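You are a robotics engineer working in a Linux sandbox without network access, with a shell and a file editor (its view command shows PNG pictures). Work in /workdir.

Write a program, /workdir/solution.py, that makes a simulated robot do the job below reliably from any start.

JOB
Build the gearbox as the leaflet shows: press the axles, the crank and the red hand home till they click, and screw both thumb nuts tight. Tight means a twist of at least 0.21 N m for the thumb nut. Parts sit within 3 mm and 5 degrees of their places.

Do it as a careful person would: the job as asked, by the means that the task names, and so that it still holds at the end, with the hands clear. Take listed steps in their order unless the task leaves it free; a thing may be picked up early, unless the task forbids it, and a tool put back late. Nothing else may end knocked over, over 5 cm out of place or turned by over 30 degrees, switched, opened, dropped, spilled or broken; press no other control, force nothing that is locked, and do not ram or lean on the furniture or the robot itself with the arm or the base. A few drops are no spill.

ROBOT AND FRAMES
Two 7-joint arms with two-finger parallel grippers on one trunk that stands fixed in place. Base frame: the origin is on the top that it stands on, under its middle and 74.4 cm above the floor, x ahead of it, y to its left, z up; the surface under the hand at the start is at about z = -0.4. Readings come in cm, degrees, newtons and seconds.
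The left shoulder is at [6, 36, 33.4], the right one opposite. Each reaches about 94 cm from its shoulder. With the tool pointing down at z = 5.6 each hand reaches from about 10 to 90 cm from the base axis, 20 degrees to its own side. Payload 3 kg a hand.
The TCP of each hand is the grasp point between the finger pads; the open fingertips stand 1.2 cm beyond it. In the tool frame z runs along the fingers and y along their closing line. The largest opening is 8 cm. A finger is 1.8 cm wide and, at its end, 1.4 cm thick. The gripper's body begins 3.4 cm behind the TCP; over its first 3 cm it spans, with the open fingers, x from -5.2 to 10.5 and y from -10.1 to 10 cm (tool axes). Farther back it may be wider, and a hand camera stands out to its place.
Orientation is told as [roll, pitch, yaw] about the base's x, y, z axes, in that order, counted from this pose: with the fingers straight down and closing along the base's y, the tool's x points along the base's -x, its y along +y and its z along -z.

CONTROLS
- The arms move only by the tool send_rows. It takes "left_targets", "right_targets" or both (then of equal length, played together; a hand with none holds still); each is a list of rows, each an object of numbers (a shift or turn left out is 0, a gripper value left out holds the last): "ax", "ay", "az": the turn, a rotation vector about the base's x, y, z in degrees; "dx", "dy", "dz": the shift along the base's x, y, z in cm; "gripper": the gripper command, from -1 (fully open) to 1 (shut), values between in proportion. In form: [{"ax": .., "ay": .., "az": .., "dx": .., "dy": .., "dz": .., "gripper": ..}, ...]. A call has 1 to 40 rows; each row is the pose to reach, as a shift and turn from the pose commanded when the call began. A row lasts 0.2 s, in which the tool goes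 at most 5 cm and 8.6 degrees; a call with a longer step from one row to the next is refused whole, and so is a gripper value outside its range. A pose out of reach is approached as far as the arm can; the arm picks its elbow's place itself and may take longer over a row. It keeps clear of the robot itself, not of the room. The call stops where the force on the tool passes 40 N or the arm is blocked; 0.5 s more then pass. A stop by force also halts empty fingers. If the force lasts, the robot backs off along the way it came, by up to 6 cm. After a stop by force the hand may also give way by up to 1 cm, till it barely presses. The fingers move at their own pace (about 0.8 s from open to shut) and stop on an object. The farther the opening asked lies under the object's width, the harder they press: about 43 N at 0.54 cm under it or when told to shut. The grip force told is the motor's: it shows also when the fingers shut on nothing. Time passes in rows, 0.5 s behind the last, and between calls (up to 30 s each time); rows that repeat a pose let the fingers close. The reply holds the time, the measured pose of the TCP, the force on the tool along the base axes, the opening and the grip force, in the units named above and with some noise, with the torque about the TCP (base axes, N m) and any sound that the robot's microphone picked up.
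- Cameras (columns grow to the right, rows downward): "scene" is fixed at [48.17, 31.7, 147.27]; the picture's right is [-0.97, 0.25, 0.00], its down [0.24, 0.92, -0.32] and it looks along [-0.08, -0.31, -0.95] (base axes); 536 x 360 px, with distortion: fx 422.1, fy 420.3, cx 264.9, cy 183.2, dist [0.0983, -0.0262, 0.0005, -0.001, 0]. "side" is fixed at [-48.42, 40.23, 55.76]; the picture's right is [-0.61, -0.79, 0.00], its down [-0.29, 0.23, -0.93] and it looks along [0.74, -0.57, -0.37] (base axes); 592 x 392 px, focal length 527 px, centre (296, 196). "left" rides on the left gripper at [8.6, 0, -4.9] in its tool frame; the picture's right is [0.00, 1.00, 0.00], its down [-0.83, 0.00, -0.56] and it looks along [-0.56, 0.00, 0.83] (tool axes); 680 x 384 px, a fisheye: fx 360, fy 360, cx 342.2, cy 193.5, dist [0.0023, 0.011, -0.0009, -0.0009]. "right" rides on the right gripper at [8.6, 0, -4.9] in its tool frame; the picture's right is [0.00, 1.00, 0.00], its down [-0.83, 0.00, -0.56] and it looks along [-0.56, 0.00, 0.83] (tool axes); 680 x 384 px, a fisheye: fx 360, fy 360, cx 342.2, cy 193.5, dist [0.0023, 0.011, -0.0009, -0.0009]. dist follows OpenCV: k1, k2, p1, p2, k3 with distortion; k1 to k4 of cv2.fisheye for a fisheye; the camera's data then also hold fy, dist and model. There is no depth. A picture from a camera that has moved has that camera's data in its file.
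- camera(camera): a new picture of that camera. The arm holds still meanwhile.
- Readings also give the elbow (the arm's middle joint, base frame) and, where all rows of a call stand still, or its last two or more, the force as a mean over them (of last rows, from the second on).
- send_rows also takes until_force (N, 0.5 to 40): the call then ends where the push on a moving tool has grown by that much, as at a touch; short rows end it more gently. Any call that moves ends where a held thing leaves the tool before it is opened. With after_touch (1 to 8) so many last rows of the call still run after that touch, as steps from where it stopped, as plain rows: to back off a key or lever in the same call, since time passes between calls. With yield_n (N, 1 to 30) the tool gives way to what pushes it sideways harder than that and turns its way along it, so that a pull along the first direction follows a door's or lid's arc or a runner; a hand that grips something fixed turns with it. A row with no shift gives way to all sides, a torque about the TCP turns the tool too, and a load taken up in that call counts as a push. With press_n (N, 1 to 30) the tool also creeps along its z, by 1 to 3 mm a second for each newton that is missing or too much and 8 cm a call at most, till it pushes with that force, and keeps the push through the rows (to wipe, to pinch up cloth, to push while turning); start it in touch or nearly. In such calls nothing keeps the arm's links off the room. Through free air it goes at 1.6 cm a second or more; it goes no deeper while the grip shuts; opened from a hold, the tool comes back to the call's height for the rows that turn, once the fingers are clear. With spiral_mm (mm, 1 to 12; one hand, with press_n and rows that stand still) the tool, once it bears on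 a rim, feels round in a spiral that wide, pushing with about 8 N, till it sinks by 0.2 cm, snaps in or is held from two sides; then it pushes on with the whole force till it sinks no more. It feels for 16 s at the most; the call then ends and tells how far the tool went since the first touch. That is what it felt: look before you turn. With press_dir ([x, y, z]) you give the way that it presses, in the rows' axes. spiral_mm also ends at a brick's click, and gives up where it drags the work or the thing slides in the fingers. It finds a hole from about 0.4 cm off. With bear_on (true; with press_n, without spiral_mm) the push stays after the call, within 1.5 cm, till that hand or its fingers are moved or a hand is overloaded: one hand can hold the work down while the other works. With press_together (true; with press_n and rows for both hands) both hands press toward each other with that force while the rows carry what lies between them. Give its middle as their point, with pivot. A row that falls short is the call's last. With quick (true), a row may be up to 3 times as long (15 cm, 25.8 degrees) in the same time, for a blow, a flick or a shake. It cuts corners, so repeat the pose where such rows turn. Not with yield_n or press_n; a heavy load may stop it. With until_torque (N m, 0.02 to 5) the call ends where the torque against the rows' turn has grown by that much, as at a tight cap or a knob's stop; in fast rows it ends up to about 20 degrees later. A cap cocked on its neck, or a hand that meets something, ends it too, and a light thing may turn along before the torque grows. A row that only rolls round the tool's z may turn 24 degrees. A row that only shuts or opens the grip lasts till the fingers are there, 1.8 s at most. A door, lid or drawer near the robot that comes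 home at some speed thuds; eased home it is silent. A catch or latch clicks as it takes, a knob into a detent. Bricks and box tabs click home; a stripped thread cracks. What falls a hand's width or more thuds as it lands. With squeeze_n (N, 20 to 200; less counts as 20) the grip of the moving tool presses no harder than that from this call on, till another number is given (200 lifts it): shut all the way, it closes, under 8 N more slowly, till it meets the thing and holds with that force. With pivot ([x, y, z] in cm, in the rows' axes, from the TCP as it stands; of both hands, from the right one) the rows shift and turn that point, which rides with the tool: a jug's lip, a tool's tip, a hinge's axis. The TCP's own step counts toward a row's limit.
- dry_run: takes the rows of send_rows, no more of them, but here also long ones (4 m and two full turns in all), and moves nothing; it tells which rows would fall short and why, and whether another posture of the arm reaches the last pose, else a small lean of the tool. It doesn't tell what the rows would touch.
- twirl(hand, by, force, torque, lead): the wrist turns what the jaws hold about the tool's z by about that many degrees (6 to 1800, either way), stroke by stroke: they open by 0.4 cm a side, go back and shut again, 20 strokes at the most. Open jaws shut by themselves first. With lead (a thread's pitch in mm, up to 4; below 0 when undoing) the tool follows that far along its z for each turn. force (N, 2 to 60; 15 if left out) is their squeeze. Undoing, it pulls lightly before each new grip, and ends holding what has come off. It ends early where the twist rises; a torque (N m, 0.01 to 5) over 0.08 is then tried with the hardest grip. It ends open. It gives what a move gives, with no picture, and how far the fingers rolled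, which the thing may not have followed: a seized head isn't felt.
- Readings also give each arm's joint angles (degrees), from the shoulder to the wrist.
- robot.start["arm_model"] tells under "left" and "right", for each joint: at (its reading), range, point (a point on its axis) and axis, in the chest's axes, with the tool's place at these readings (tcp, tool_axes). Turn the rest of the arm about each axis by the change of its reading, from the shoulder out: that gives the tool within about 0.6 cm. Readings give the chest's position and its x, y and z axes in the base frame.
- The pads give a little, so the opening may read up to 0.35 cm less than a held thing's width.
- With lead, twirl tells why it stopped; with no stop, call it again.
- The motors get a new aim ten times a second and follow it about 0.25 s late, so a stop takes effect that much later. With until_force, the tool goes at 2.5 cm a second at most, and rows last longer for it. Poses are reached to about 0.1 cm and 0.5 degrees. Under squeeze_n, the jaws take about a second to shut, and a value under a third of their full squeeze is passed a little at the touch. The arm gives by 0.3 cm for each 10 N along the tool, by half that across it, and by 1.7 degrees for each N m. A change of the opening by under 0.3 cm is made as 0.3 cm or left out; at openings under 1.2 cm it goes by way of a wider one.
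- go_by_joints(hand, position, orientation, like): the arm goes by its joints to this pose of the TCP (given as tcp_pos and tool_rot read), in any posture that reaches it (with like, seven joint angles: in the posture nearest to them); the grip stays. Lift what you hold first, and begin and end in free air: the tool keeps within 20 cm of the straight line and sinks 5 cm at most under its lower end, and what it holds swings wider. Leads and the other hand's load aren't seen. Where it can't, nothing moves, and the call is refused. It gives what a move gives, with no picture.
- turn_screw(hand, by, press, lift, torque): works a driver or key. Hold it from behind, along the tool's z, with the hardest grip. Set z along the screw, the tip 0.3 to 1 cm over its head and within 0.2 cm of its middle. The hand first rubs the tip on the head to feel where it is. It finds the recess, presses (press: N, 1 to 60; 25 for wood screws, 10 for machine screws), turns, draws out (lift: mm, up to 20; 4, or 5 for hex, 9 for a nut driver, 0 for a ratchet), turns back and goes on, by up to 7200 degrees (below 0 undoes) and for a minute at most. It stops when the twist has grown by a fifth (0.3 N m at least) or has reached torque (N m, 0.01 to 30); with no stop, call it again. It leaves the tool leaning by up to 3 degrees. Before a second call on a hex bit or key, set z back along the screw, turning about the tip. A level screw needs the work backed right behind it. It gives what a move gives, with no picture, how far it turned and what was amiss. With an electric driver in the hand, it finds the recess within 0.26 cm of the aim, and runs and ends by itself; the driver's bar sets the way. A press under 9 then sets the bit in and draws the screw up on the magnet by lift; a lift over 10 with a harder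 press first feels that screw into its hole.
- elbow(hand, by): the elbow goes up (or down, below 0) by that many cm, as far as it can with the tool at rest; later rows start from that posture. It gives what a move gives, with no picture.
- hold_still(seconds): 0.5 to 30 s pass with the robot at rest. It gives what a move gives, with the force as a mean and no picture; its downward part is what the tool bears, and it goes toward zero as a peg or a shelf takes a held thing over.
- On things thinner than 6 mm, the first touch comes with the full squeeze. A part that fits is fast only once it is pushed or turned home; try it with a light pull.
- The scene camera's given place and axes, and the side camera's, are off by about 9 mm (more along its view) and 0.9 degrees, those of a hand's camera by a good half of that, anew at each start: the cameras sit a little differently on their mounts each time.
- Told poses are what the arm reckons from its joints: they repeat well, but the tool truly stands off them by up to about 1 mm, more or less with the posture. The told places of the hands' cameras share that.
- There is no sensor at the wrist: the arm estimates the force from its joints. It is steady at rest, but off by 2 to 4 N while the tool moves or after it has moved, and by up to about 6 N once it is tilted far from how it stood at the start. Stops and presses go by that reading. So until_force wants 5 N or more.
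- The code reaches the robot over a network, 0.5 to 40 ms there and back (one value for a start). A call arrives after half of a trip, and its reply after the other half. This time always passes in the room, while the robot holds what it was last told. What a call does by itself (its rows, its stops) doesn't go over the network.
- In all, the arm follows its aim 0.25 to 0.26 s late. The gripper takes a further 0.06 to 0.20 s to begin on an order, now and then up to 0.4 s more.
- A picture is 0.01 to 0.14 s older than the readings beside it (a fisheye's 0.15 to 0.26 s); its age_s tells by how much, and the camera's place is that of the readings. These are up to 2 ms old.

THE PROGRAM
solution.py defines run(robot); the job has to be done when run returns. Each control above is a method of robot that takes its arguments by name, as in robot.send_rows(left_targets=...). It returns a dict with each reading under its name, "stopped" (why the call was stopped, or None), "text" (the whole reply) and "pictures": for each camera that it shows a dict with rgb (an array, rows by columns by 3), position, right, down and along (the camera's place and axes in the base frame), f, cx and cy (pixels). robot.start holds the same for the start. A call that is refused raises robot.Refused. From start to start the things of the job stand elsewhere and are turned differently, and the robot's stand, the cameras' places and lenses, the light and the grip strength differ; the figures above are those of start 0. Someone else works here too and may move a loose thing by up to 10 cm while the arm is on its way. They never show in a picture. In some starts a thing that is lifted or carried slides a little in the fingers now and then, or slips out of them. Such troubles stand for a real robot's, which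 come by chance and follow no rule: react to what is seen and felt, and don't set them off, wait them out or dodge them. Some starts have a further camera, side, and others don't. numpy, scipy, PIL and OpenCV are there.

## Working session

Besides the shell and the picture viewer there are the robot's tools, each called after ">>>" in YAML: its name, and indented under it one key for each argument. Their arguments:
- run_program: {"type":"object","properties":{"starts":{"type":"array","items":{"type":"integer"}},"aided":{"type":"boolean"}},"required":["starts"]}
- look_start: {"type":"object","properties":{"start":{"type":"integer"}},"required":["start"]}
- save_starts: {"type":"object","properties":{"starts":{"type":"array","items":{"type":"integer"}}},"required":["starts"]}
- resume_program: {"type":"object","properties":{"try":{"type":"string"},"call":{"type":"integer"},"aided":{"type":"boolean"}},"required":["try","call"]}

Start 0 reads:
time: 0.0
left_tcp_pos: [48.55, -0.08, 30.8]
left_tool_rot: [0.0, 0.0, 0.1]
left_ft_force: [0.0, 0.0, 0.0]
left_wrist_torque: [0.0, 0.0, 0.0]
left_opening: 8.0
left_finger_force: 0.1
left_joint angles: [29.1, 3.1, 11.3, 118.4, -0.7, 58.5, 40.9]
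left_elbow: [13.81, 29.8, 64.5]
right_tcp_pos: [33.24, -49.77, 36.67]
right_tool_rot: [0.0, 0.1, 0.0]
right_ft_force: [0.0, 0.0, 0.0]
right_wrist_torque: [0.0, 0.0, 0.0]
right_opening: 8.0
right_finger_force: 0.2
right_joint angles: [-24.8, -46.8, -1.7, 154.3, -1.3, 72.5, -25.6]
right_elbow: [-9.9, -28.89, 61.11]
chest position: [-0.01, -0.0, 33.4]
chest axes: [[1.0, 0.0001, 0.0], [-0.0001, 1.0, 0.0], [0.0, 0.0, 1.0]]
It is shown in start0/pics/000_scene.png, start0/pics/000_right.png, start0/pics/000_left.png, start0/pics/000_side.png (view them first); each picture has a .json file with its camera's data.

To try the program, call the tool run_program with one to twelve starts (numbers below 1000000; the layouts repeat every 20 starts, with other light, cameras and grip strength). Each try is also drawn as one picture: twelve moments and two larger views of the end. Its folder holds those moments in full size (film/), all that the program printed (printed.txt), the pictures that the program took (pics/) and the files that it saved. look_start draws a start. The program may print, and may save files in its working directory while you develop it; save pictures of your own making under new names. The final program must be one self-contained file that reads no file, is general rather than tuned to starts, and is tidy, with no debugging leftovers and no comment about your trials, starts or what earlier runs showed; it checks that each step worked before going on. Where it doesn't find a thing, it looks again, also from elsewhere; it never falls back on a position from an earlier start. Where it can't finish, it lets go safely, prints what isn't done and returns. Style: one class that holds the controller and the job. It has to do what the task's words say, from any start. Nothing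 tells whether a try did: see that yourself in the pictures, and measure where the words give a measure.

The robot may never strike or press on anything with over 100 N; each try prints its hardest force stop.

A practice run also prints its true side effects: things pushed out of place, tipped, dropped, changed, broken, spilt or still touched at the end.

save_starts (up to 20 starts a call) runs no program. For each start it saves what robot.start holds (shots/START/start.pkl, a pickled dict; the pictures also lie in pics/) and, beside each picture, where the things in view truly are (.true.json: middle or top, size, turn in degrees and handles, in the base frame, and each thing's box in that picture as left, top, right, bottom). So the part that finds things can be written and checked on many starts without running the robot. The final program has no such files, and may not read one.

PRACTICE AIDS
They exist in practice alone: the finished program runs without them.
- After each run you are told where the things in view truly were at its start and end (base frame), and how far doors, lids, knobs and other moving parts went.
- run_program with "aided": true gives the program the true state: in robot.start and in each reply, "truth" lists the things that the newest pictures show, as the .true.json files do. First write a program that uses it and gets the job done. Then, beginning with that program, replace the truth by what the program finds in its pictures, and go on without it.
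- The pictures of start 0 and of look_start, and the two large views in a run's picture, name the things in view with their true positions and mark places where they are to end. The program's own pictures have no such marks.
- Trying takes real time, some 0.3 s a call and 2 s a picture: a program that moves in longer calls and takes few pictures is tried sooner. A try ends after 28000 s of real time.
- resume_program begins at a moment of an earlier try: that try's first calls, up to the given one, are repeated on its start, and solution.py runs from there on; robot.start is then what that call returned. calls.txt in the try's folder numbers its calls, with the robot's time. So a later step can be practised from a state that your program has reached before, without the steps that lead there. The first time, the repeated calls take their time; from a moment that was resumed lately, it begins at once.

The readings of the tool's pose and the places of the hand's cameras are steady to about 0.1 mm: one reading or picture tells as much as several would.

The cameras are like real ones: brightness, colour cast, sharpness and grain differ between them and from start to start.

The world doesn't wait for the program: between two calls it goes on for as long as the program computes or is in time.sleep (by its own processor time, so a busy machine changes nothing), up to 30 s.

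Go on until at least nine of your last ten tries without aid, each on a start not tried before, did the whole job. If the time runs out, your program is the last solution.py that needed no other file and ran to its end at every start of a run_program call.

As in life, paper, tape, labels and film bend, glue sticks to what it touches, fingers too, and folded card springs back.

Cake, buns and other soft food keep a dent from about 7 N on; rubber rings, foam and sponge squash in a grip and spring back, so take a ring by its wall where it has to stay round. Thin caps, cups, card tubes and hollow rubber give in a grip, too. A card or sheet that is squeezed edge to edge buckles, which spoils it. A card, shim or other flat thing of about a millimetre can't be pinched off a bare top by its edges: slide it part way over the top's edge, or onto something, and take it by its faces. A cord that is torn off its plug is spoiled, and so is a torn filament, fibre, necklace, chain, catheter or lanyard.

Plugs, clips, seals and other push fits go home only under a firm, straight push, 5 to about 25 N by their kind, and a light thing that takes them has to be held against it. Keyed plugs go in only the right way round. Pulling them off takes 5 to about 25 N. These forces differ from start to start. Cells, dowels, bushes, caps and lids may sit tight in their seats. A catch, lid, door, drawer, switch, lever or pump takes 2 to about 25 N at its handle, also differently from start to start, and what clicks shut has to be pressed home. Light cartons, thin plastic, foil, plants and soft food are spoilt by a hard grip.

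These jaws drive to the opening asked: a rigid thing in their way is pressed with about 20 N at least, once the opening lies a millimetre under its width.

```bash
cd /workdir; ls -laR . | head -50; cat start0/pics/*.json; nproc; python3 -c "import cv2, scipy, numpy; print(cv2.__version__, scipy.__version__, numpy.__version__)"
```

```text
.:
total 16
drwxr-xr-x  4 agent agent 4096 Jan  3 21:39 .
drwxr-xr-x 22 root  root  4096 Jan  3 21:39 ..
drwxr-xr-x  2 agent agent 4096 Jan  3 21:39 pics
drwxr-xr-x  3 agent agent 4096 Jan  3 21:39 start0

./pics:
total 8
drwxr-xr-x 2 agent agent 4096 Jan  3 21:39 .
drwxr-xr-x 4 agent agent 4096 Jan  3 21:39 ..

./start0:
total 12
drwxr-xr-x 3 agent agent 4096 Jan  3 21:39 .
drwxr-xr-x 4 agent agent 4096 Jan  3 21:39 ..
drwxr-xr-x 2 agent agent 4096 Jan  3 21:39 pics

./start0/pics:
total 1348
drwxr-xr-x 2 agent agent   4096 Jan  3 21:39 .
drwxr-xr-x 3 agent agent   4096 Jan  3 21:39 ..
-rw-r--r-- 1 agent agent    267 Jan  1  1970 000_left.json
-rw-r--r-- 1 agent agent 366983 Jan  1  1970 000_left.png
-rw-r--r-- 1 agent agent    269 Jan  1  1970 000_right.json
-rw-r--r-- 1 agent agent 355820 Jan  1  1970 000_right.png
-rw-r--r-- 1 agent agent    272 Jan  1  1970 000_scene.json
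-rw-r--r-- 1 agent agent 266906 Jan  1  1970 000_scene.png
-rw-r--r-- 1 agent agent    195 Jan  1  1970 000_side.json
-rw-r--r-- 1 agent agent 358050 Jan  1  1970 000_side.png
{"position": [40.04, -0.05, 35.69], "right": [0.0001, 1.0, -0.0004], "down": [0.827, 0.0002, 0.5622], "along": [0.5622, -0.0004, -0.827], "f": 360.0, "cx": 342.2, "cy": 193.5, "fy": 360.0, "dist": [0.0023, 0.011, -0.0009, -0.0009], "model": "fisheye", "age_s": 0.235}{"position": [24.68, -49.73, 41.61], "right": [0.0009, 1.0, -0.0001], "down": [0.828, -0.0007, 0.5608], "along": [0.5608, -0.0007, -0.828], "f": 360.0, "cx": 342.2, "cy": 193.5, "fy": 360.0, "dist": [0.0023, 0.011, -0.0009, -0.0009], "model": "fisheye", "age_s": 0.235}{"position": [48.17, 31.7, 147.27], "right": [-0.9687, 0.2483, 0.0], "down": [0.2357, 0.9194, -0.315], "along": [-0.0782, -0.3051, -0.9491], "f": 422.1, "cx": 264.9, "cy": 183.2, "fy": 420.3, "dist": [0.0983, -0.0262, 0.0005, -0.001, 0], "model": "radial", "age_s": 0.049}{"position": [-48.42, 40.23, 55.76], "right": [-0.6122, -0.7907, 0.0], "down": [-0.291, 0.2253, -0.9298], "along": [0.7352, -0.5692, -0.368], "f": 527.1, "cx": 296.0, "cy": 196.0, "age_s": 0.095}2
4.12.0 1.16.1 2.3.5
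```

View /workdir/start0/pics/000_scene.png

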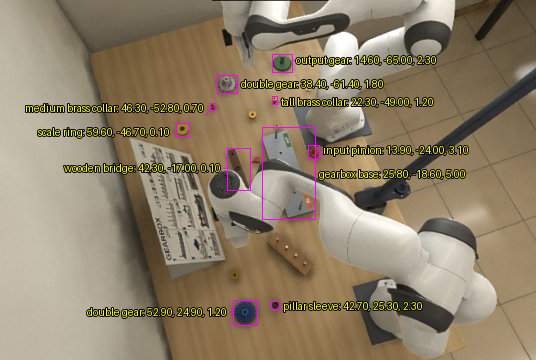

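View /workdir/start0/pics/000_left.png

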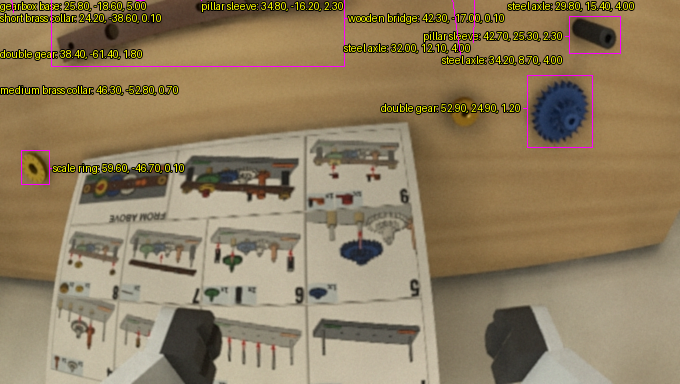

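View /workdir/start0/pics/000_right.png

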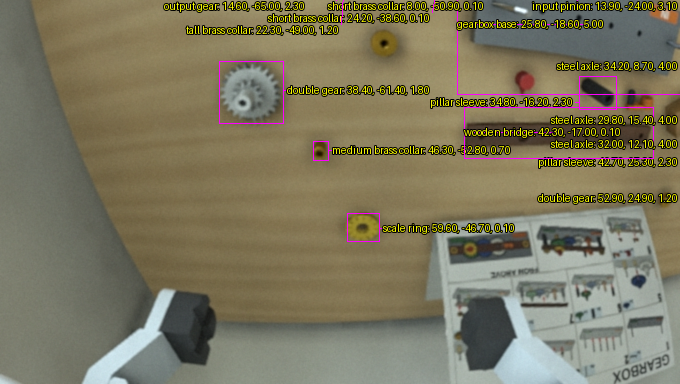

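View /workdir/start0/pics/000_side.png

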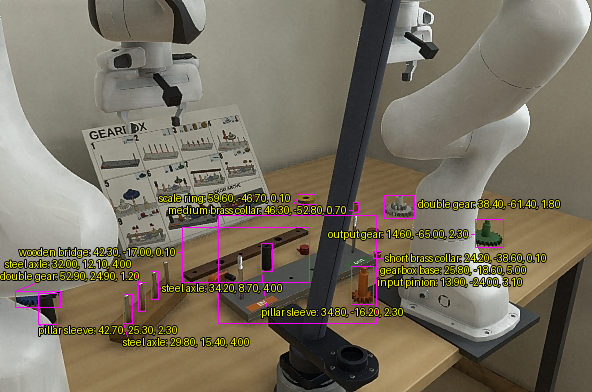

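>>> save_starts:
  starts: [0,1,2,3,4,5,6,7,8,9,10,11,12,13,14,15,16,17,18,19]

```text
shots/0: start.pkl, pics/000_scene.true.json, pics/000_right.true.json, pics/000_left.true.json, pics/000_side.true.json
shots/1: start.pkl, pics/000_scene.true.json, pics/000_right.true.json, pics/000_left.true.json, pics/000_side.true.json
shots/2: start.pkl, pics/000_scene.true.json, pics/000_right.true.json, pics/000_left.true.json, pics/000_side.true.json
shots/3: start.pkl, pics/000_scene.true.json, pics/000_right.true.json, pics/000_left.true.json, pics/000_side.true.json
shots/4: start.pkl, pics/000_scene.true.json, pics/000_right.true.json, pics/000_left.true.json, pics/000_side.true.json
shots/5: start.pkl, pics/000_scene.true.json, pics/000_right.true.json, pics/000_left.true.json, pics/000_side.true.json
shots/6: start.pkl, pics/000_scene.true.json, pics/000_right.true.json, pics/000_left.true.json, pics/000_side.true.json
shots/7: start.pkl, pics/000_scene.true.json, pics/000_right.true.json, pics/000_left.true.json, pics/000_side.true.json
shots/8: start.pkl, pics/000_scene.true.json, pics/000_right.true.json, pics/000_left.true.json, pics/000_side.true.json
start 9: the simulator could not run this start; take another
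shots/10: start.pkl, pics/000_scene.true.json, pics/000_right.true.json, pics/000_left.true.json, pics/000_side.true.json
shots/11: start.pkl, pics/000_scene.true.json, pics/000_right.true.json, pics/000_left.true.json, pics/000_side.true.json
shots/12: start.pkl, pics/000_scene.true.json, pics/000_right.true.json, pics/000_left.true.json, pics/000_side.true.json
shots/13: start.pkl, pics/000_scene.true.json, pics/000_right.true.json, pics/000_left.true.json, pics/000_side.true.json
shots/14: start.pkl, pics/000_scene.true.json, pics/000_right.true.json, pics/000_left.true.json, pics/000_side.true.json
shots/15: start.pkl, pics/000_scene.true.json, pics/000_right.true.json, pics/000_left.true.json, pics/000_side.true.json
shots/16: start.pkl, pics/000_scene.true.json, pics/000_right.true.json, pics/000_left.true.json, pics/000_side.true.json
shots/17: start.pkl, pics/000_scene.true.json, pics/000_right.true.json, pics/000_left.true.json, pics/000_side.true.json
shots/18: start.pkl, pics/000_scene.true.json, pics/000_right.true.json, pics/000_left.true.json, pics/000_side.true.json
shots/19: start.pkl, pics/000_scene.true.json, pics/000_right.true.json, pics/000_left.true.json, pics/000_side.true.json
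```

```bash
cd /workdir; ls shots/0 shots/0/pics; cat shots/0/pics/000_scene.true.json; echo; python3 -c "
import pickle
d=pickle.load(open('shots/0/start.pkl','rb'))
for k,v in d.items():
    if k=='pictures':
        for c,p in v.items(): print(c,{a:(b if a!='rgb' else b.shape) for a,b in p.items()})
    else: print(k,':',v)
"
```

```text
shots/0:
pics
start.pkl

shots/0/pics:
000_left.json
000_left.png
000_left.true.json
000_right.json
000_right.png
000_right.true.json
000_scene.json
000_scene.png
000_scene.true.json
000_side.json
000_side.png
000_side.true.json
{"time_s": 0.0, "things": [{"name": "gearbox base", "centre": [25.8, -18.6, 5.0], "size": [33.0, 10.0, 10.8], "yaw": -89.0, "tilt": 0, "foot_top_z": [-0.4, 10.4], "box": [262, 127, 315, 219]}, {"name": "short brass collar", "centre": [8.0, -50.9, 0.1], "size": [1.8, 1.8, 1.0], "yaw": 122.0, "tilt": 0, "foot_top_z": [-0.4, 0.6]}, {"name": "short brass collar", "centre": [24.2, -38.6, 0.1], "size": [1.8, 1.8, 1.0], "yaw": -50.0, "tilt": 0, "foot_top_z": [-0.4, 0.6]}, {"name": "medium brass collar", "centre": [46.3, -52.8, 0.7], "size": [1.8, 1.8, 2.1], "yaw": 154.0, "tilt": 0, "foot_top_z": [-0.4, 1.7], "box": [210, 103, 215, 110]}, {"name": "tall brass collar", "centre": [22.3, -49.0, 1.2], "size": [1.8, 1.8, 3.2], "yaw": 32.0, "tilt": 0, "foot_top_z": [-0.4, 2.8], "box": [272, 96, 277, 104]}, {"name": "input pinion", "centre": [13.9, -24.0, 3.1], "size": [4.2, 4.2, 6.9], "yaw": -5.0, "tilt": 0, "foot_top_z": [-0.4, 6.5], "box": [308, 145, 319, 159]}, {"name": "double gear", "centre": [38.4, -61.4, 1.8], "size": [7.7, 7.7, 4.3], "yaw": -18.0, "tilt": 0, "foot_top_z": [-0.4, 3.9], "box": [217, 75, 237, 93]}, {"name": "double gear", "centre": [52.9, 24.9, 1.2], "size": [7.7, 7.7, 3.2], "yaw": -179.0, "tilt": 0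, "foot_top_z": [-0.4, 2.8], "box": [233, 300, 257, 325]}, {"name": "output gear", "centre": [14.6, -65.0, 2.3], "size": [7.7, 7.7, 5.3], "yaw": 40.0, "tilt": 0, "foot_top_z": [-0.4, 4.9], "box": [272, 54, 292, 72]}, {"name": "pillar sleeve", "centre": [42.7, 25.3, 2.3], "size": [2.2, 2.2, 5.4], "yaw": -112.0, "tilt": 0, "foot_top_z": [-0.4, 5.0], "box": [271, 301, 279, 309]}, {"name": "pillar sleeve", "centre": [34.8, -16.2, 2.3], "size": [2.2, 2.2, 5.4], "yaw": 81.0, "tilt": 0, "foot_top_z": [-0.4, 5.0]}, {"name": "wooden bridge", "centre": [42.3, -17.0, 0.1], "size": [33.0, 3.2, 1.0], "yaw": -85.0, "tilt": 0, "foot_top_z": [-0.4, 0.6], "box": [227, 148, 250, 190]}, {"name": "scale ring", "centre": [59.6, -46.7, 0.1], "size": [5.0, 5.0, 0.9], "yaw": -3.0, "tilt": 0, "foot_top_z": [-0.4, 0.5], "box": [176, 123, 189, 136]}, {"name": "steel axle", "centre": [29.8, 15.4, 4.0], "size": [0.8, 0.8, 7.5], "yaw": -147.0, "tilt": 0, "foot_top_z": [0.2, 7.7]}, {"name": "steel axle", "centre": [32.0, 12.1, 4.0], "size": [0.8, 0.8, 7.5], "yaw": -147.0, "tilt": 0, "foot_top_z": [0.2, 7.7]}, {"name": "steel axle", "centre": [34.2, 8.7, 4.0], "size": [0.8, 0.8, 7.5], "yaw": -147.0, "tilt": 0, "foot_top_z": [0.2, 7.7]}]}
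stopped : None
text : time: 0.0
left_tcp_pos: [48.55, -0.08, 30.8]
left_tool_rot: [0.0, 0.0, 0.1]
left_ft_force: [0.0, 0.0, 0.0]
left_wrist_torque: [0.0, 0.0, 0.0]
left_opening: 8.0
left_finger_force: 0.1
left_joint angles: [29.1, 3.1, 11.3, 118.4, -0.7, 58.5, 40.9]
left_elbow: [13.81, 29.8, 64.5]
right_tcp_pos: [33.24, -49.77, 36.67]
right_tool_rot: [0.0, 0.1, 0.0]
right_ft_force: [0.0, 0.0, 0.0]
right_wrist_torque: [0.0, 0.0, 0.0]
right_opening: 8.0
right_finger_force: 0.2
right_joint angles: [-24.8, -46.8, -1.7, 154.3, -1.3, 72.5, -25.6]
right_elbow: [-9.9, -28.89, 61.11]
chest position: [-0.01, -0.0, 33.4]
chest axes: [[1.0, 0.0001, 0.0], [-0.0001, 1.0, 0.0], [0.0, 0.0, 1.0]]
time : 0.0
left_tcp_pos : [48.55, -0.08, 30.8]
left_tool_rot : [0.0, 0.0, 0.1]
left_ft_force : [0.0, 0.0, 0.0]
left_wrist_torque : [0.0, 0.0, 0.0]
left_opening : 8.0
left_finger_force : 0.1
left_joint angles : [29.1, 3.1, 11.3, 118.4, -0.7, 58.5, 40.9]
left_elbow : [13.81, 29.8, 64.5]
right_tcp_pos : [33.24, -49.77, 36.67]
right_tool_rot : [0.0, 0.1, 0.0]
right_ft_force : [0.0, 0.0, 0.0]
right_wrist_torque : [0.0, 0.0, 0.0]
right_opening : 8.0
right_finger_force : 0.2
right_joint angles : [-24.8, -46.8, -1.7, 154.3, -1.3, 72.5, -25.6]
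right_elbow : [-9.9, -28.89, 61.11]
chest position : [-0.01, -0.0, 33.4]
chest axes : [[1.0, 0.0001, 0.0], [-0.0001, 1.0, 0.0], [0.0, 0.0, 1.0]]
scene {'position': array([ 48.17,  31.7 , 147.27]), 'right': array([-0.9687,  0.2483,  0.    ]), 'down': array([ 0.2357,  0.9194, -0.315 ]), 'along': array([-0.0782, -0.3051, -0.9491]), 'f': 422.1, 'cx': 264.9, 'cy': 183.2, 'fy': 420.3, 'dist': array([ 0.0983, -0.0262,  0.0005, -0.001 ,  0.    ]), 'model': 'radial', 'age_s': 0.049, 'rgb': (360, 536, 3)}
right {'position': array([ 24.68, -49.73,  41.61]), 'right': array([ 9.e-04,  1.e+00, -1.e-04]), 'down': array([ 8.280e-01, -7.000e-04,  5.608e-01]), 'along': array([ 5.608e-01, -7.000e-04, -8.280e-01]), 'f': 360.0, 'cx': 342.2, 'cy': 193.5, 'fy': 360.0, 'dist': array([ 0.0023,  0.011 , -0.0009, -0.0009]), 'model': 'fisheye', 'age_s': 0.235, 'rgb': (384, 680, 3)}
left {'position': array([40.04, -0.05, 35.69]), 'right': array([ 1.e-04,  1.e+00, -4.e-04]), 'down': array([8.270e-01, 2.000e-04, 5.622e-01]), 'along': array([ 5.622e-01, -4.000e-04, -8.270e-01]), 'f': 360.0, 'cx': 342.2, 'cy': 193.5, 'fy': 360.0, 'dist': array([ 0.0023,  0.011 , -0.0009, -0.0009]), 'model': 'fisheye', 'age_s': 0.235, 'rgb': (384, 680, 3)}
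side {'position': array([-48.42,  40.23,  55.76]), 'right': array([-0.6122, -0.7907,  0.    ]), 'down': array([-0.291 ,  0.2253, -0.9298]), 'along': array([ 0.7352, -0.5692, -0.368 ]), 'f': 527.1, 'cx': 296.0, 'cy': 196.0, 'age_s': 0.095, 'rgb': (392, 592, 3)}
arm_model : {'left': {'at': [29.13, 3.13, 11.34, 118.4, -0.71, 58.5, 40.88], 'range': [[-164.0, 164.0], [-99.0, 99.0], [-164.0, 164.0], [6.0, 174.0], [-164.0, 164.0], [-33.0, 179.0], [-209.0, 119.0]], 'point': [[6.0, 36.0, 0.0], [6.0, 36.0, 0.0], [7.51, 35.16, 31.56], [13.77, 29.81, 31.12], [41.88, 5.66, 18.11], [41.88, 5.66, 18.11], [48.54, -0.1, 7.41]], 'axis': [[0.0, 0.0, -1.0], [0.4868, 0.8735, 0.0], [-0.0476, 0.0266, -0.9985], [0.6488, 0.7609, -0.0107], [-0.6454, 0.5577, 0.522], [0.6538, 0.7567, -0.0001], [-0.0003, 0.0004, 1.0]], 'slides': [False, False, False, False, False, False, False], 'tcp': [48.54, -0.1, -2.59], 'tool_axes': [[-1.0, -0.0009, -0.0003], [-0.0009, 1.0, -0.0004], [0.0003, -0.0004, -1.0]]}, 'right': {'at': [-24.82, -46.75, -1.71, 154.26, -1.34, 72.54, -25.59], 'range': [[-164.0, 164.0], [-99.0, 99.0], [-164.0, 164.0], [6.0, 174.0], [-164.0, 164.0], [-33.0, 179.0], [-209.0, 119.0]], 'point': [[6.0, -36.0, 0.0], [6.0, -36.0, 0.0], [-14.89, -26.34, 21.65], [-9.87, -28.93, 27.66], [25.32, -46.0, 23.97], [25.32, -46.0, 23.97], [33.24, -49.8, 13.26]], 'axis': [[0.0, 0.0, 1.0], [0.4197, 0.9077, 0.0], [-0.6612, 0.3057, 0.6851], [0.4381, 0.8987, 0.0218], [0.86, -0.412, -0.301], [0.4319, 0.9019, -0.0006], [-0.0012, 0.0, -1.0]], 'slides': [False, False, False, False, False, False, False], 'tcp': [33.23, -49.8, 3.26], 'tool_axes': [[-1.0, 0.0, 0.0012], [0.0, 1.0, 0.0], [-0.0012, 0.0, -1.0]]}}
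```

```bash
cd /workdir; cat > /tmp/alltruth.py <<'E'
import json,glob,pickle,sys
for s in range(20):
    try: d=pickle.load(open(f'shots/{s}/start.pkl','rb'))
    except: continue
    T={}
    for f in glob.glob(f'shots/{s}/pics/*.true.json'):
        for t in json.load(open(f))['things']:
            t.pop('box',None)
            T[(t['name'],tuple(t.get('centre',t.get('top',[]))))]=t
    print('== start',s,d['left_tcp_pos'],d['right_tcp_pos'],d['chest position'],list(d['pictures']), d['pictures']['scene']['position'], d['pictures']['scene']['f'], d['pictures']['scene']['rgb'].shape,d['pictures']['left']['rgb'].shape,d['pictures']['left']['f'], d['pictures'].get('side',{}).get('position'))
    if s<int(sys.argv[1]):
      for k in sorted(T): print('  ',T[k])
E
python3 /tmp/alltruth.py 4
```

```text
== start 0 [48.55, -0.08, 30.8] [33.24, -49.77, 36.67] [-0.01, -0.0, 33.4] ['scene', 'right', 'left', 'side'] [ 48.17  31.7  147.27] 422.1 (360, 536, 3) (384, 680, 3) 360.0 [-48.42  40.23  55.76]
   {'name': 'double gear', 'centre': [38.4, -61.4, 1.8], 'size': [7.7, 7.7, 4.3], 'yaw': -18.0, 'tilt': 0, 'foot_top_z': [-0.4, 3.9]}
   {'name': 'double gear', 'centre': [52.9, 24.9, 1.2], 'size': [7.7, 7.7, 3.2], 'yaw': -179.0, 'tilt': 0, 'foot_top_z': [-0.4, 2.8]}
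   {'name': 'gearbox base', 'centre': [25.8, -18.6, 5.0], 'size': [33.0, 10.0, 10.8], 'yaw': -89.0, 'tilt': 0, 'foot_top_z': [-0.4, 10.4]}
   {'name': 'input pinion', 'centre': [13.9, -24.0, 3.1], 'size': [4.2, 4.2, 6.9], 'yaw': -5.0, 'tilt': 0, 'foot_top_z': [-0.4, 6.5]}
   {'name': 'medium brass collar', 'centre': [46.3, -52.8, 0.7], 'size': [1.8, 1.8, 2.1], 'yaw': 154.0, 'tilt': 0, 'foot_top_z': [-0.4, 1.7]}
   {'name': 'output gear', 'centre': [14.6, -65.0, 2.3], 'size': [7.7, 7.7, 5.3], 'yaw': 40.0, 'tilt': 0, 'foot_top_z': [-0.4, 4.9]}
   {'name': 'pillar sleeve', 'centre': [34.8, -16.2, 2.3], 'size': [2.2, 2.2, 5.4], 'yaw': 81.0, 'tilt': 0, 'foot_top_z': [-0.4, 5.0]}
   {'name': 'pillar sleeve', 'centre': [42.7, 25.3, 2.3], 'size': [2.2, 2.2, 5.4], 'yaw': -112.0, 'tilt': 0, 'foot_top_z': [-0.4, 5.0]}
   {'name': 'scale ring', 'centre': [59.6, -46.7, 0.1], 'size': [5.0, 5.0, 0.9], 'yaw': -3.0, 'tilt': 0, 'foot_top_z': [-0.4, 0.5]}
   {'name': 'short brass collar', 'centre': [8.0, -50.9, 0.1], 'size': [1.8, 1.8, 1.0], 'yaw': 122.0, 'tilt': 0, 'foot_top_z': [-0.4, 0.6]}
   {'name': 'short brass collar', 'centre': [24.2, -38.6, 0.1], 'size': [1.8, 1.8, 1.0], 'yaw': -50.0, 'tilt': 0, 'foot_top_z': [-0.4, 0.6]}
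   {'name': 'steel axle', 'centre': [29.8, 15.4, 4.0], 'size': [0.8, 0.8, 7.5], 'yaw': -147.0, 'tilt': 0, 'foot_top_z': [0.2, 7.7]}
   {'name': 'steel axle', 'centre': [32.0, 12.1, 4.0], 'size': [0.8, 0.8, 7.5], 'yaw': -147.0, 'tilt': 0, 'foot_top_z': [0.2, 7.7]}
   {'name': 'steel axle', 'centre': [34.2, 8.7, 4.0], 'size': [0.8, 0.8, 7.5], 'yaw': -147.0, 'tilt': 0, 'foot_top_z': [0.2, 7.7]}
   {'name': 'tall brass collar', 'centre': [22.3, -49.0, 1.2], 'size': [1.8, 1.8, 3.2], 'yaw': 32.0, 'tilt': 0, 'foot_top_z': [-0.4, 2.8]}
   {'name': 'wooden bridge', 'centre': [42.3, -17.0, 0.1], 'size': [33.0, 3.2, 1.0], 'yaw': -85.0, 'tilt': 0, 'foot_top_z': [-0.4, 0.6]}
== start 1 [39.12, 47.6, 31.49] [57.25, 4.67, 30.94] [0.02, 0.01, 33.4] ['scene', 'right', 'left', 'side'] [  9.64   0.22 110.74] 327.9 (360, 536, 3) (384, 680, 3) 360.0 [ 62.61 121.81  38.31]
   {'name': 'double gear', 'centre': [11.7, 23.1, 1.7], 'size': [7.7, 7.7, 4.3], 'yaw': 70.0, 'tilt': 0, 'foot_top_z': [-0.5, 3.8]}
   {'name': 'double gear', 'centre': [35.3, 77.5, 1.1], 'size': [7.7, 7.7, 3.2], 'yaw': 23.0, 'tilt': 0, 'foot_top_z': [-0.5, 2.7]}
   {'name': 'gearbox base', 'centre': [27.7, 32.7, 4.9], 'size': [33.0, 10.0, 10.8], 'yaw': -94.0, 'tilt': 0, 'foot_top_z': [-0.5, 10.3]}
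   {'name': 'input pinion', 'centre': [34.0, 58.4, 3.0], 'size': [4.2, 4.2, 6.9], 'yaw': 165.0, 'tilt': 0, 'foot_top_z': [-0.5, 6.4]}
   {'name': 'medium brass collar', 'centre': [33.7, 5.7, 0.6], 'size': [1.8, 1.8, 2.1], 'yaw': 151.0, 'tilt': 0, 'foot_top_z': [-0.5, 1.6]}
   {'name': 'output gear', 'centre': [41.9, 4.4, 2.2], 'size': [7.7, 7.7, 5.3], 'yaw': -87.0, 'tilt': 0, 'foot_top_z': [-0.5, 4.8]}
   {'name': 'pillar sleeve', 'centre': [9.8, 14.4, 2.2], 'size': [2.2, 2.2, 5.4], 'yaw': 174.0, 'tilt': 0, 'foot_top_z': [-0.5, 4.9]}
   {'name': 'pillar sleeve', 'centre': [46.3, 35.0, 2.2], 'size': [2.2, 2.2, 5.4], 'yaw': 85.0, 'tilt': 0, 'foot_top_z': [-0.5, 4.9]}
   {'name': 'scale ring', 'centre': [28.0, -7.5, 0.0], 'size': [5.0, 5.0, 0.9], 'yaw': 2.0, 'tilt': 0, 'foot_top_z': [-0.5, 0.4]}
   {'name': 'short brass collar', 'centre': [18.1, -7.3, 0.0], 'size': [1.8, 1.8, 1.0], 'yaw': 37.0, 'tilt': 0, 'foot_top_z': [-0.5, 0.5]}
   {'name': 'short brass collar', 'centre': [42.3, -11.7, 0.0], 'size': [1.8, 1.8, 1.0], 'yaw': 104.0, 'tilt': 0, 'foot_top_z': [-0.5, 0.5]}
   {'name': 'steel axle', 'centre': [23.6, 67.6, 3.9], 'size': [0.8, 0.8, 7.5], 'yaw': -167.0, 'tilt': 0, 'foot_top_z': [0.1, 7.6]}
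   {'name': 'steel axle', 'centre': [24.5, 63.7, 3.9], 'size': [0.8, 0.8, 7.5], 'yaw': -167.0, 'tilt': 0, 'foot_top_z': [0.1, 7.6]}
   {'name': 'steel axle', 'centre': [25.4, 59.8, 3.9], 'size': [0.8, 0.8, 7.5], 'yaw': -167.0, 'tilt': 0, 'foot_top_z': [0.1, 7.6]}
   {'name': 'tall brass collar', 'centre': [15.4, 3.7, 1.1], 'size': [1.8, 1.8, 3.2], 'yaw': -176.0, 'tilt': 0, 'foot_top_z': [-0.5, 2.7]}
   {'name': 'wooden bridge', 'centre': [39.5, 26.5, 0.0], 'size': [33.0, 3.2, 1.0], 'yaw': -93.0, 'tilt': 0, 'foot_top_z': [-0.5, 0.5]}
== start 2 [55.36, -8.27, 29.44] [37.13, -56.01, 28.3] [0.02, -0.01, 33.41] ['scene', 'right', 'left', 'side'] [ 71.08 -55.61 142.05] 482.3 (360, 536, 3) (384, 680, 3) 360.0 [ -7.36 -27.23 146.05]
   {'name': 'double gear', 'centre': [18.7, -63.2, 1.7], 'size': [7.7, 7.7, 4.3], 'yaw': 48.0, 'tilt': 0, 'foot_top_z': [-0.4, 3.9]}
   {'name': 'double gear', 'centre': [47.4, 5.2, 1.2], 'size': [7.7, 7.7, 3.2], 'yaw': 88.0, 'tilt': 0, 'foot_top_z': [-0.4, 2.8]}
   {'name': 'gearbox base', 'centre': [26.7, -31.2, 5.0], 'size': [33.0, 10.0, 10.8], 'yaw': -109.0, 'tilt': 0, 'foot_top_z': [-0.4, 10.4]}
   {'name': 'input pinion', 'centre': [26.9, -0.8, 3.0], 'size': [4.2, 4.2, 6.9], 'yaw': 46.0, 'tilt': 0, 'foot_top_z': [-0.4, 6.5]}
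   {'name': 'medium brass collar', 'centre': [45.0, -41.4, 0.6], 'size': [1.8, 1.8, 2.1], 'yaw': 14.0, 'tilt': 0, 'foot_top_z': [-0.4, 1.7]}
   {'name': 'output gear', 'centre': [38.6, -76.9, 2.2], 'size': [7.7, 7.7, 5.3], 'yaw': -134.0, 'tilt': 0, 'foot_top_z': [-0.4, 4.9]}
   {'name': 'pillar sleeve', 'centre': [46.6, -56.4, 2.2], 'size': [2.2, 2.2, 5.4], 'yaw': 135.0, 'tilt': 0, 'foot_top_z': [-0.4, 4.9]}
   {'name': 'pillar sleeve', 'centre': [52.7, -34.0, 2.2], 'size': [2.2, 2.2, 5.4], 'yaw': -114.0, 'tilt': 0, 'foot_top_z': [-0.4, 4.9]}
   {'name': 'scale ring', 'centre': [34.9, -54.0, 0.0], 'size': [5.0, 5.0, 0.9], 'yaw': 145.0, 'tilt': 0, 'foot_top_z': [-0.4, 0.5]}
   {'name': 'short brass collar', 'centre': [44.2, -45.8, 0.1], 'size': [1.8, 1.8, 1.0], 'yaw': 85.0, 'tilt': 0, 'foot_top_z': [-0.4, 0.6]}
   {'name': 'short brass collar', 'centre': [59.0, -52.9, 0.1], 'size': [1.8, 1.8, 1.0], 'yaw': 158.0, 'tilt': 0, 'foot_top_z': [-0.4, 0.6]}
   {'name': 'steel axle', 'centre': [17.5, 1.5, 3.9], 'size': [0.8, 0.8, 7.5], 'yaw': -176.0, 'tilt': 0, 'foot_top_z': [0.2, 7.7]}
   {'name': 'steel axle', 'centre': [17.8, -2.5, 3.9], 'size': [0.8, 0.8, 7.5], 'yaw': -176.0, 'tilt': 0, 'foot_top_z': [0.2, 7.7]}
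   {'name': 'steel axle', 'centre': [18.0, -6.5, 3.9], 'size': [0.8, 0.8, 7.5], 'yaw': -176.0, 'tilt': 0, 'foot_top_z': [0.2, 7.7]}
   {'name': 'tall brass collar', 'centre': [32.8, -62.7, 1.2], 'size': [1.8, 1.8, 3.2], 'yaw': -60.0, 'tilt': 0, 'foot_top_z': [-0.4, 2.8]}
   {'name': 'wooden bridge', 'centre': [42.8, -21.9, 0.1], 'size': [33.0, 3.2, 1.0], 'yaw': -91.0, 'tilt': 0, 'foot_top_z': [-0.4, 0.6]}
== start 3 [60.36, 28.42, 31.75] [57.35, -25.42, 35.08] [-0.01, -0.0, 33.39] ['scene', 'right', 'left', 'side'] [  1.6  -12.91 111.46] 482.3 (360, 536, 3) (384, 680, 3) 360.0 [ 16.62 103.77  48.35]
   {'name': 'double gear', 'centre': [7.1, 52.0, 1.6], 'size': [7.7, 7.7, 3.2], 'yaw': -153.0, 'tilt': 0, 'foot_top_z': [0.0, 3.2]}
   {'name': 'double gear', 'centre': [40.0, -13.2, 2.1], 'size': [7.7, 7.7, 4.3], 'yaw': 19.0, 'tilt': 0, 'foot_top_z': [0.0, 4.3]}
   {'name': 'gearbox base', 'centre': [30.6, 15.5, 5.4], 'size': [33.0, 10.0, 10.8], 'yaw': -90.0, 'tilt': 0, 'foot_top_z': [0.0, 10.8]}
   {'name': 'input pinion', 'centre': [52.6, 29.9, 3.4], 'size': [4.2, 4.2, 6.9], 'yaw': -142.0, 'tilt': 0, 'foot_top_z': [0.0, 6.9]}
   {'name': 'medium brass collar', 'centre': [15.0, 15.3, 1.0], 'size': [1.8, 1.8, 2.1], 'yaw': 174.0, 'tilt': 0, 'foot_top_z': [0.0, 2.1]}
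   {'name': 'output gear', 'centre': [46.1, -24.4, 2.6], 'size': [7.7, 7.7, 5.3], 'yaw': 13.0, 'tilt': 0, 'foot_top_z': [0.0, 5.3]}
   {'name': 'pillar sleeve', 'centre': [38.9, 13.7, 2.6], 'size': [2.2, 2.2, 5.4], 'yaw': -69.0, 'tilt': 0, 'foot_top_z': [0.0, 5.3]}
   {'name': 'pillar sleeve', 'centre': [48.9, 46.9, 2.6], 'size': [2.2, 2.2, 5.4], 'yaw': 0.0, 'tilt': 0, 'foot_top_z': [0.0, 5.3]}
   {'name': 'scale ring', 'centre': [54.8, -12.8, 0.4], 'size': [5.0, 5.0, 0.9], 'yaw': 128.0, 'tilt': 0, 'foot_top_z': [0.0, 0.9]}
   {'name': 'short brass collar', 'centre': [27.1, -5.3, 0.5], 'size': [1.8, 1.8, 1.0], 'yaw': 91.0, 'tilt': 0, 'foot_top_z': [0.0, 1.0]}
   {'name': 'short brass collar', 'centre': [31.8, -12.1, 0.5], 'size': [1.8, 1.8, 1.0], 'yaw': -19.0, 'tilt': 0, 'foot_top_z': [0.0, 1.0]}
   {'name': 'steel axle', 'centre': [27.1, 50.5, 4.3], 'size': [0.8, 0.8, 7.5], 'yaw': -177.0, 'tilt': 0, 'foot_top_z': [0.6, 8.1]}
   {'name': 'steel axle', 'centre': [27.2, 46.5, 4.3], 'size': [0.8, 0.8, 7.5], 'yaw': -177.0, 'tilt': 0, 'foot_top_z': [0.6, 8.1]}
   {'name': 'steel axle', 'centre': [27.4, 42.5, 4.3], 'size': [0.8, 0.8, 7.5], 'yaw': -177.0, 'tilt': 0, 'foot_top_z': [0.6, 8.1]}
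   {'name': 'tall brass collar', 'centre': [35.9, -34.9, 1.6], 'size': [1.8, 1.8, 3.2], 'yaw': -66.0, 'tilt': 0, 'foot_top_z': [0.0, 3.2]}
   {'name': 'wooden bridge', 'centre': [43.9, 19.5, 0.5], 'size': [33.0, 3.2, 1.0], 'yaw': -91.0, 'tilt': 0, 'foot_top_z': [0.0, 1.0]}
== start 4 [48.04, 25.34, 34.05] [53.33, -17.98, 29.61] [0.01, 0.0, 33.43] ['scene', 'right', 'left', 'side'] [ 17.31  23.37 109.67] 482.3 (360, 536, 3) (384, 680, 3) 360.0 [14.94 96.57 55.6 ]
== start 5 [48.16, 46.81, 31.86] [60.17, -3.73, 32.29] [-0.0, 0.01, 33.4] ['scene', 'right', 'left', 'side'] [  7.58  -2.36 105.95] 360.7 (360, 536, 3) (384, 680, 3) 360.0 [ 17.87 120.52  37.18]
== start 6 [53.59, 21.7, 33.38] [50.24, -15.38, 31.71] [0.01, 0.02, 33.4] ['scene', 'right', 'left', 'side'] [ 56.01   8.98 115.33] 399.5 (360, 536, 3) (384, 680, 3) 360.0 [  1.21 111.58  56.4 ]
== start 7 [46.64, 38.25, 37.51] [56.62, -9.01, 38.25] [-0.01, 0.0, 33.41] ['scene', 'right', 'left', 'side'] [ 17.94  -2.12 111.63] 361.1 (360, 536, 3) (384, 680, 3) 360.0 [-23.52 133.48  59.72]
== start 8 [49.06, 45.89, 28.86] [52.0, 2.47, 35.35] [0.0, -0.0, 33.38] ['scene', 'right', 'left', 'side'] [  5.35  -9.21 109.42] 443.8 (360, 536, 3) (384, 680, 3) 360.0 [ 51.39 103.83  39.1 ]
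== start 10 [57.39, 25.93, 28.3] [54.56, -20.97, 36.83] [-0.01, 0.01, 33.41] ['scene', 'right', 'left', 'side'] [ 11.22   0.46 110.87] 482.3 (360, 536, 3) (384, 680, 3) 360.0 [46.   89.75 44.73]
== start 11 [53.11, 31.1, 31.54] [51.14, -18.04, 34.32] [0.01, 0.0, 33.41] ['scene', 'right', 'left', 'side'] [ -1.86  15.19 111.34] 364.7 (360, 536, 3) (384, 680, 3) 360.0 [69.55 93.4  45.89]
== start 12 [40.97, 44.52, 27.66] [60.33, 9.44, 29.96] [0.01, -0.01, 33.39] ['scene', 'right', 'left', 'side'] [-18.33 -32.45  76.8 ] 482.3 (360, 536, 3) (384, 680, 3) 360.0 [ 55.55 119.11  36.83]
== start 13 [51.38, 40.33, 29.32] [60.73, -0.94, 32.04] [0.01, 0.02, 33.4] ['scene', 'right', 'left', 'side'] [  2.75  -4.46 117.42] 421.6 (360, 536, 3) (384, 680, 3) 360.0 [  2.75 102.36  56.37]
== start 14 [59.65, -7.86, 31.96] [38.73, -41.65, 26.99] [-0.0, 0.01, 33.41] ['scene', 'right', 'left', 'side'] [  4.46 -19.47 107.15] 371.4 (360, 536, 3) (384, 680, 3) 360.0 [-73.18 131.36  49.73]
== start 15 [43.99, 29.08, 38.18] [56.6, -10.45, 32.32] [0.01, 0.02, 33.39] ['scene', 'right', 'left', 'side'] [ 34.39  24.04 114.2 ] 385.3 (360, 536, 3) (384, 680, 3) 360.0 [ 11.91 -66.71  64.73]
== start 16 [57.04, 21.37, 23.4] [46.04, -26.6, 23.75] [-0.01, 0.02, 33.39] ['scene', 'right', 'left', 'side'] [ -6.45   3.16 111.62] 481.3 (360, 536, 3) (384, 680, 3) 360.0 [ 30.06 100.92  37.62]
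== start 17 [52.34, 16.24, 28.39] [57.61, -39.64, 31.75] [-0.02, -0.0, 33.39] ['scene', 'right', 'left', 'side'] [ 15.38 -10.61 118.43] 482.3 (360, 536, 3) (384, 680, 3) 360.0 [-79.51 266.    83.88]
== start 18 [54.87, -11.06, 33.32] [33.46, -49.39, 30.24] [0.01, -0.01, 33.41] ['scene', 'right', 'left', 'side'] [-9.63 -1.88 87.97] 217.2 (360, 536, 3) (384, 680, 3) 360.0 [27.64 77.65 35.46]
== start 19 [56.34, 17.56, 30.74] [55.28, -42.08, 28.69] [0.02, 0.03, 33.4] ['scene', 'right', 'left', 'side'] [  0.38 -10.12 109.08] 482.3 (360, 536, 3) (384, 680, 3) 360.0 [10.34 98.33 40.1 ]
```

```bash
cd /workdir; mkdir -p v; python3 -c "
from PIL import Image
import os
S=[s for s in range(20) if s!=9]
for n,part in enumerate([S[:9],S[9:18]]):
    W=Image.new('RGB',(3*640,3*420))
    for i,s in enumerate(part):
        im=Image.open(f'shots/{s}/pics/000_scene.png'); W.paste(im,((i%3)*640,(i//3)*420))
    W.save(f'v/scenes{n}.png')
"
```

```text
(no output)
```

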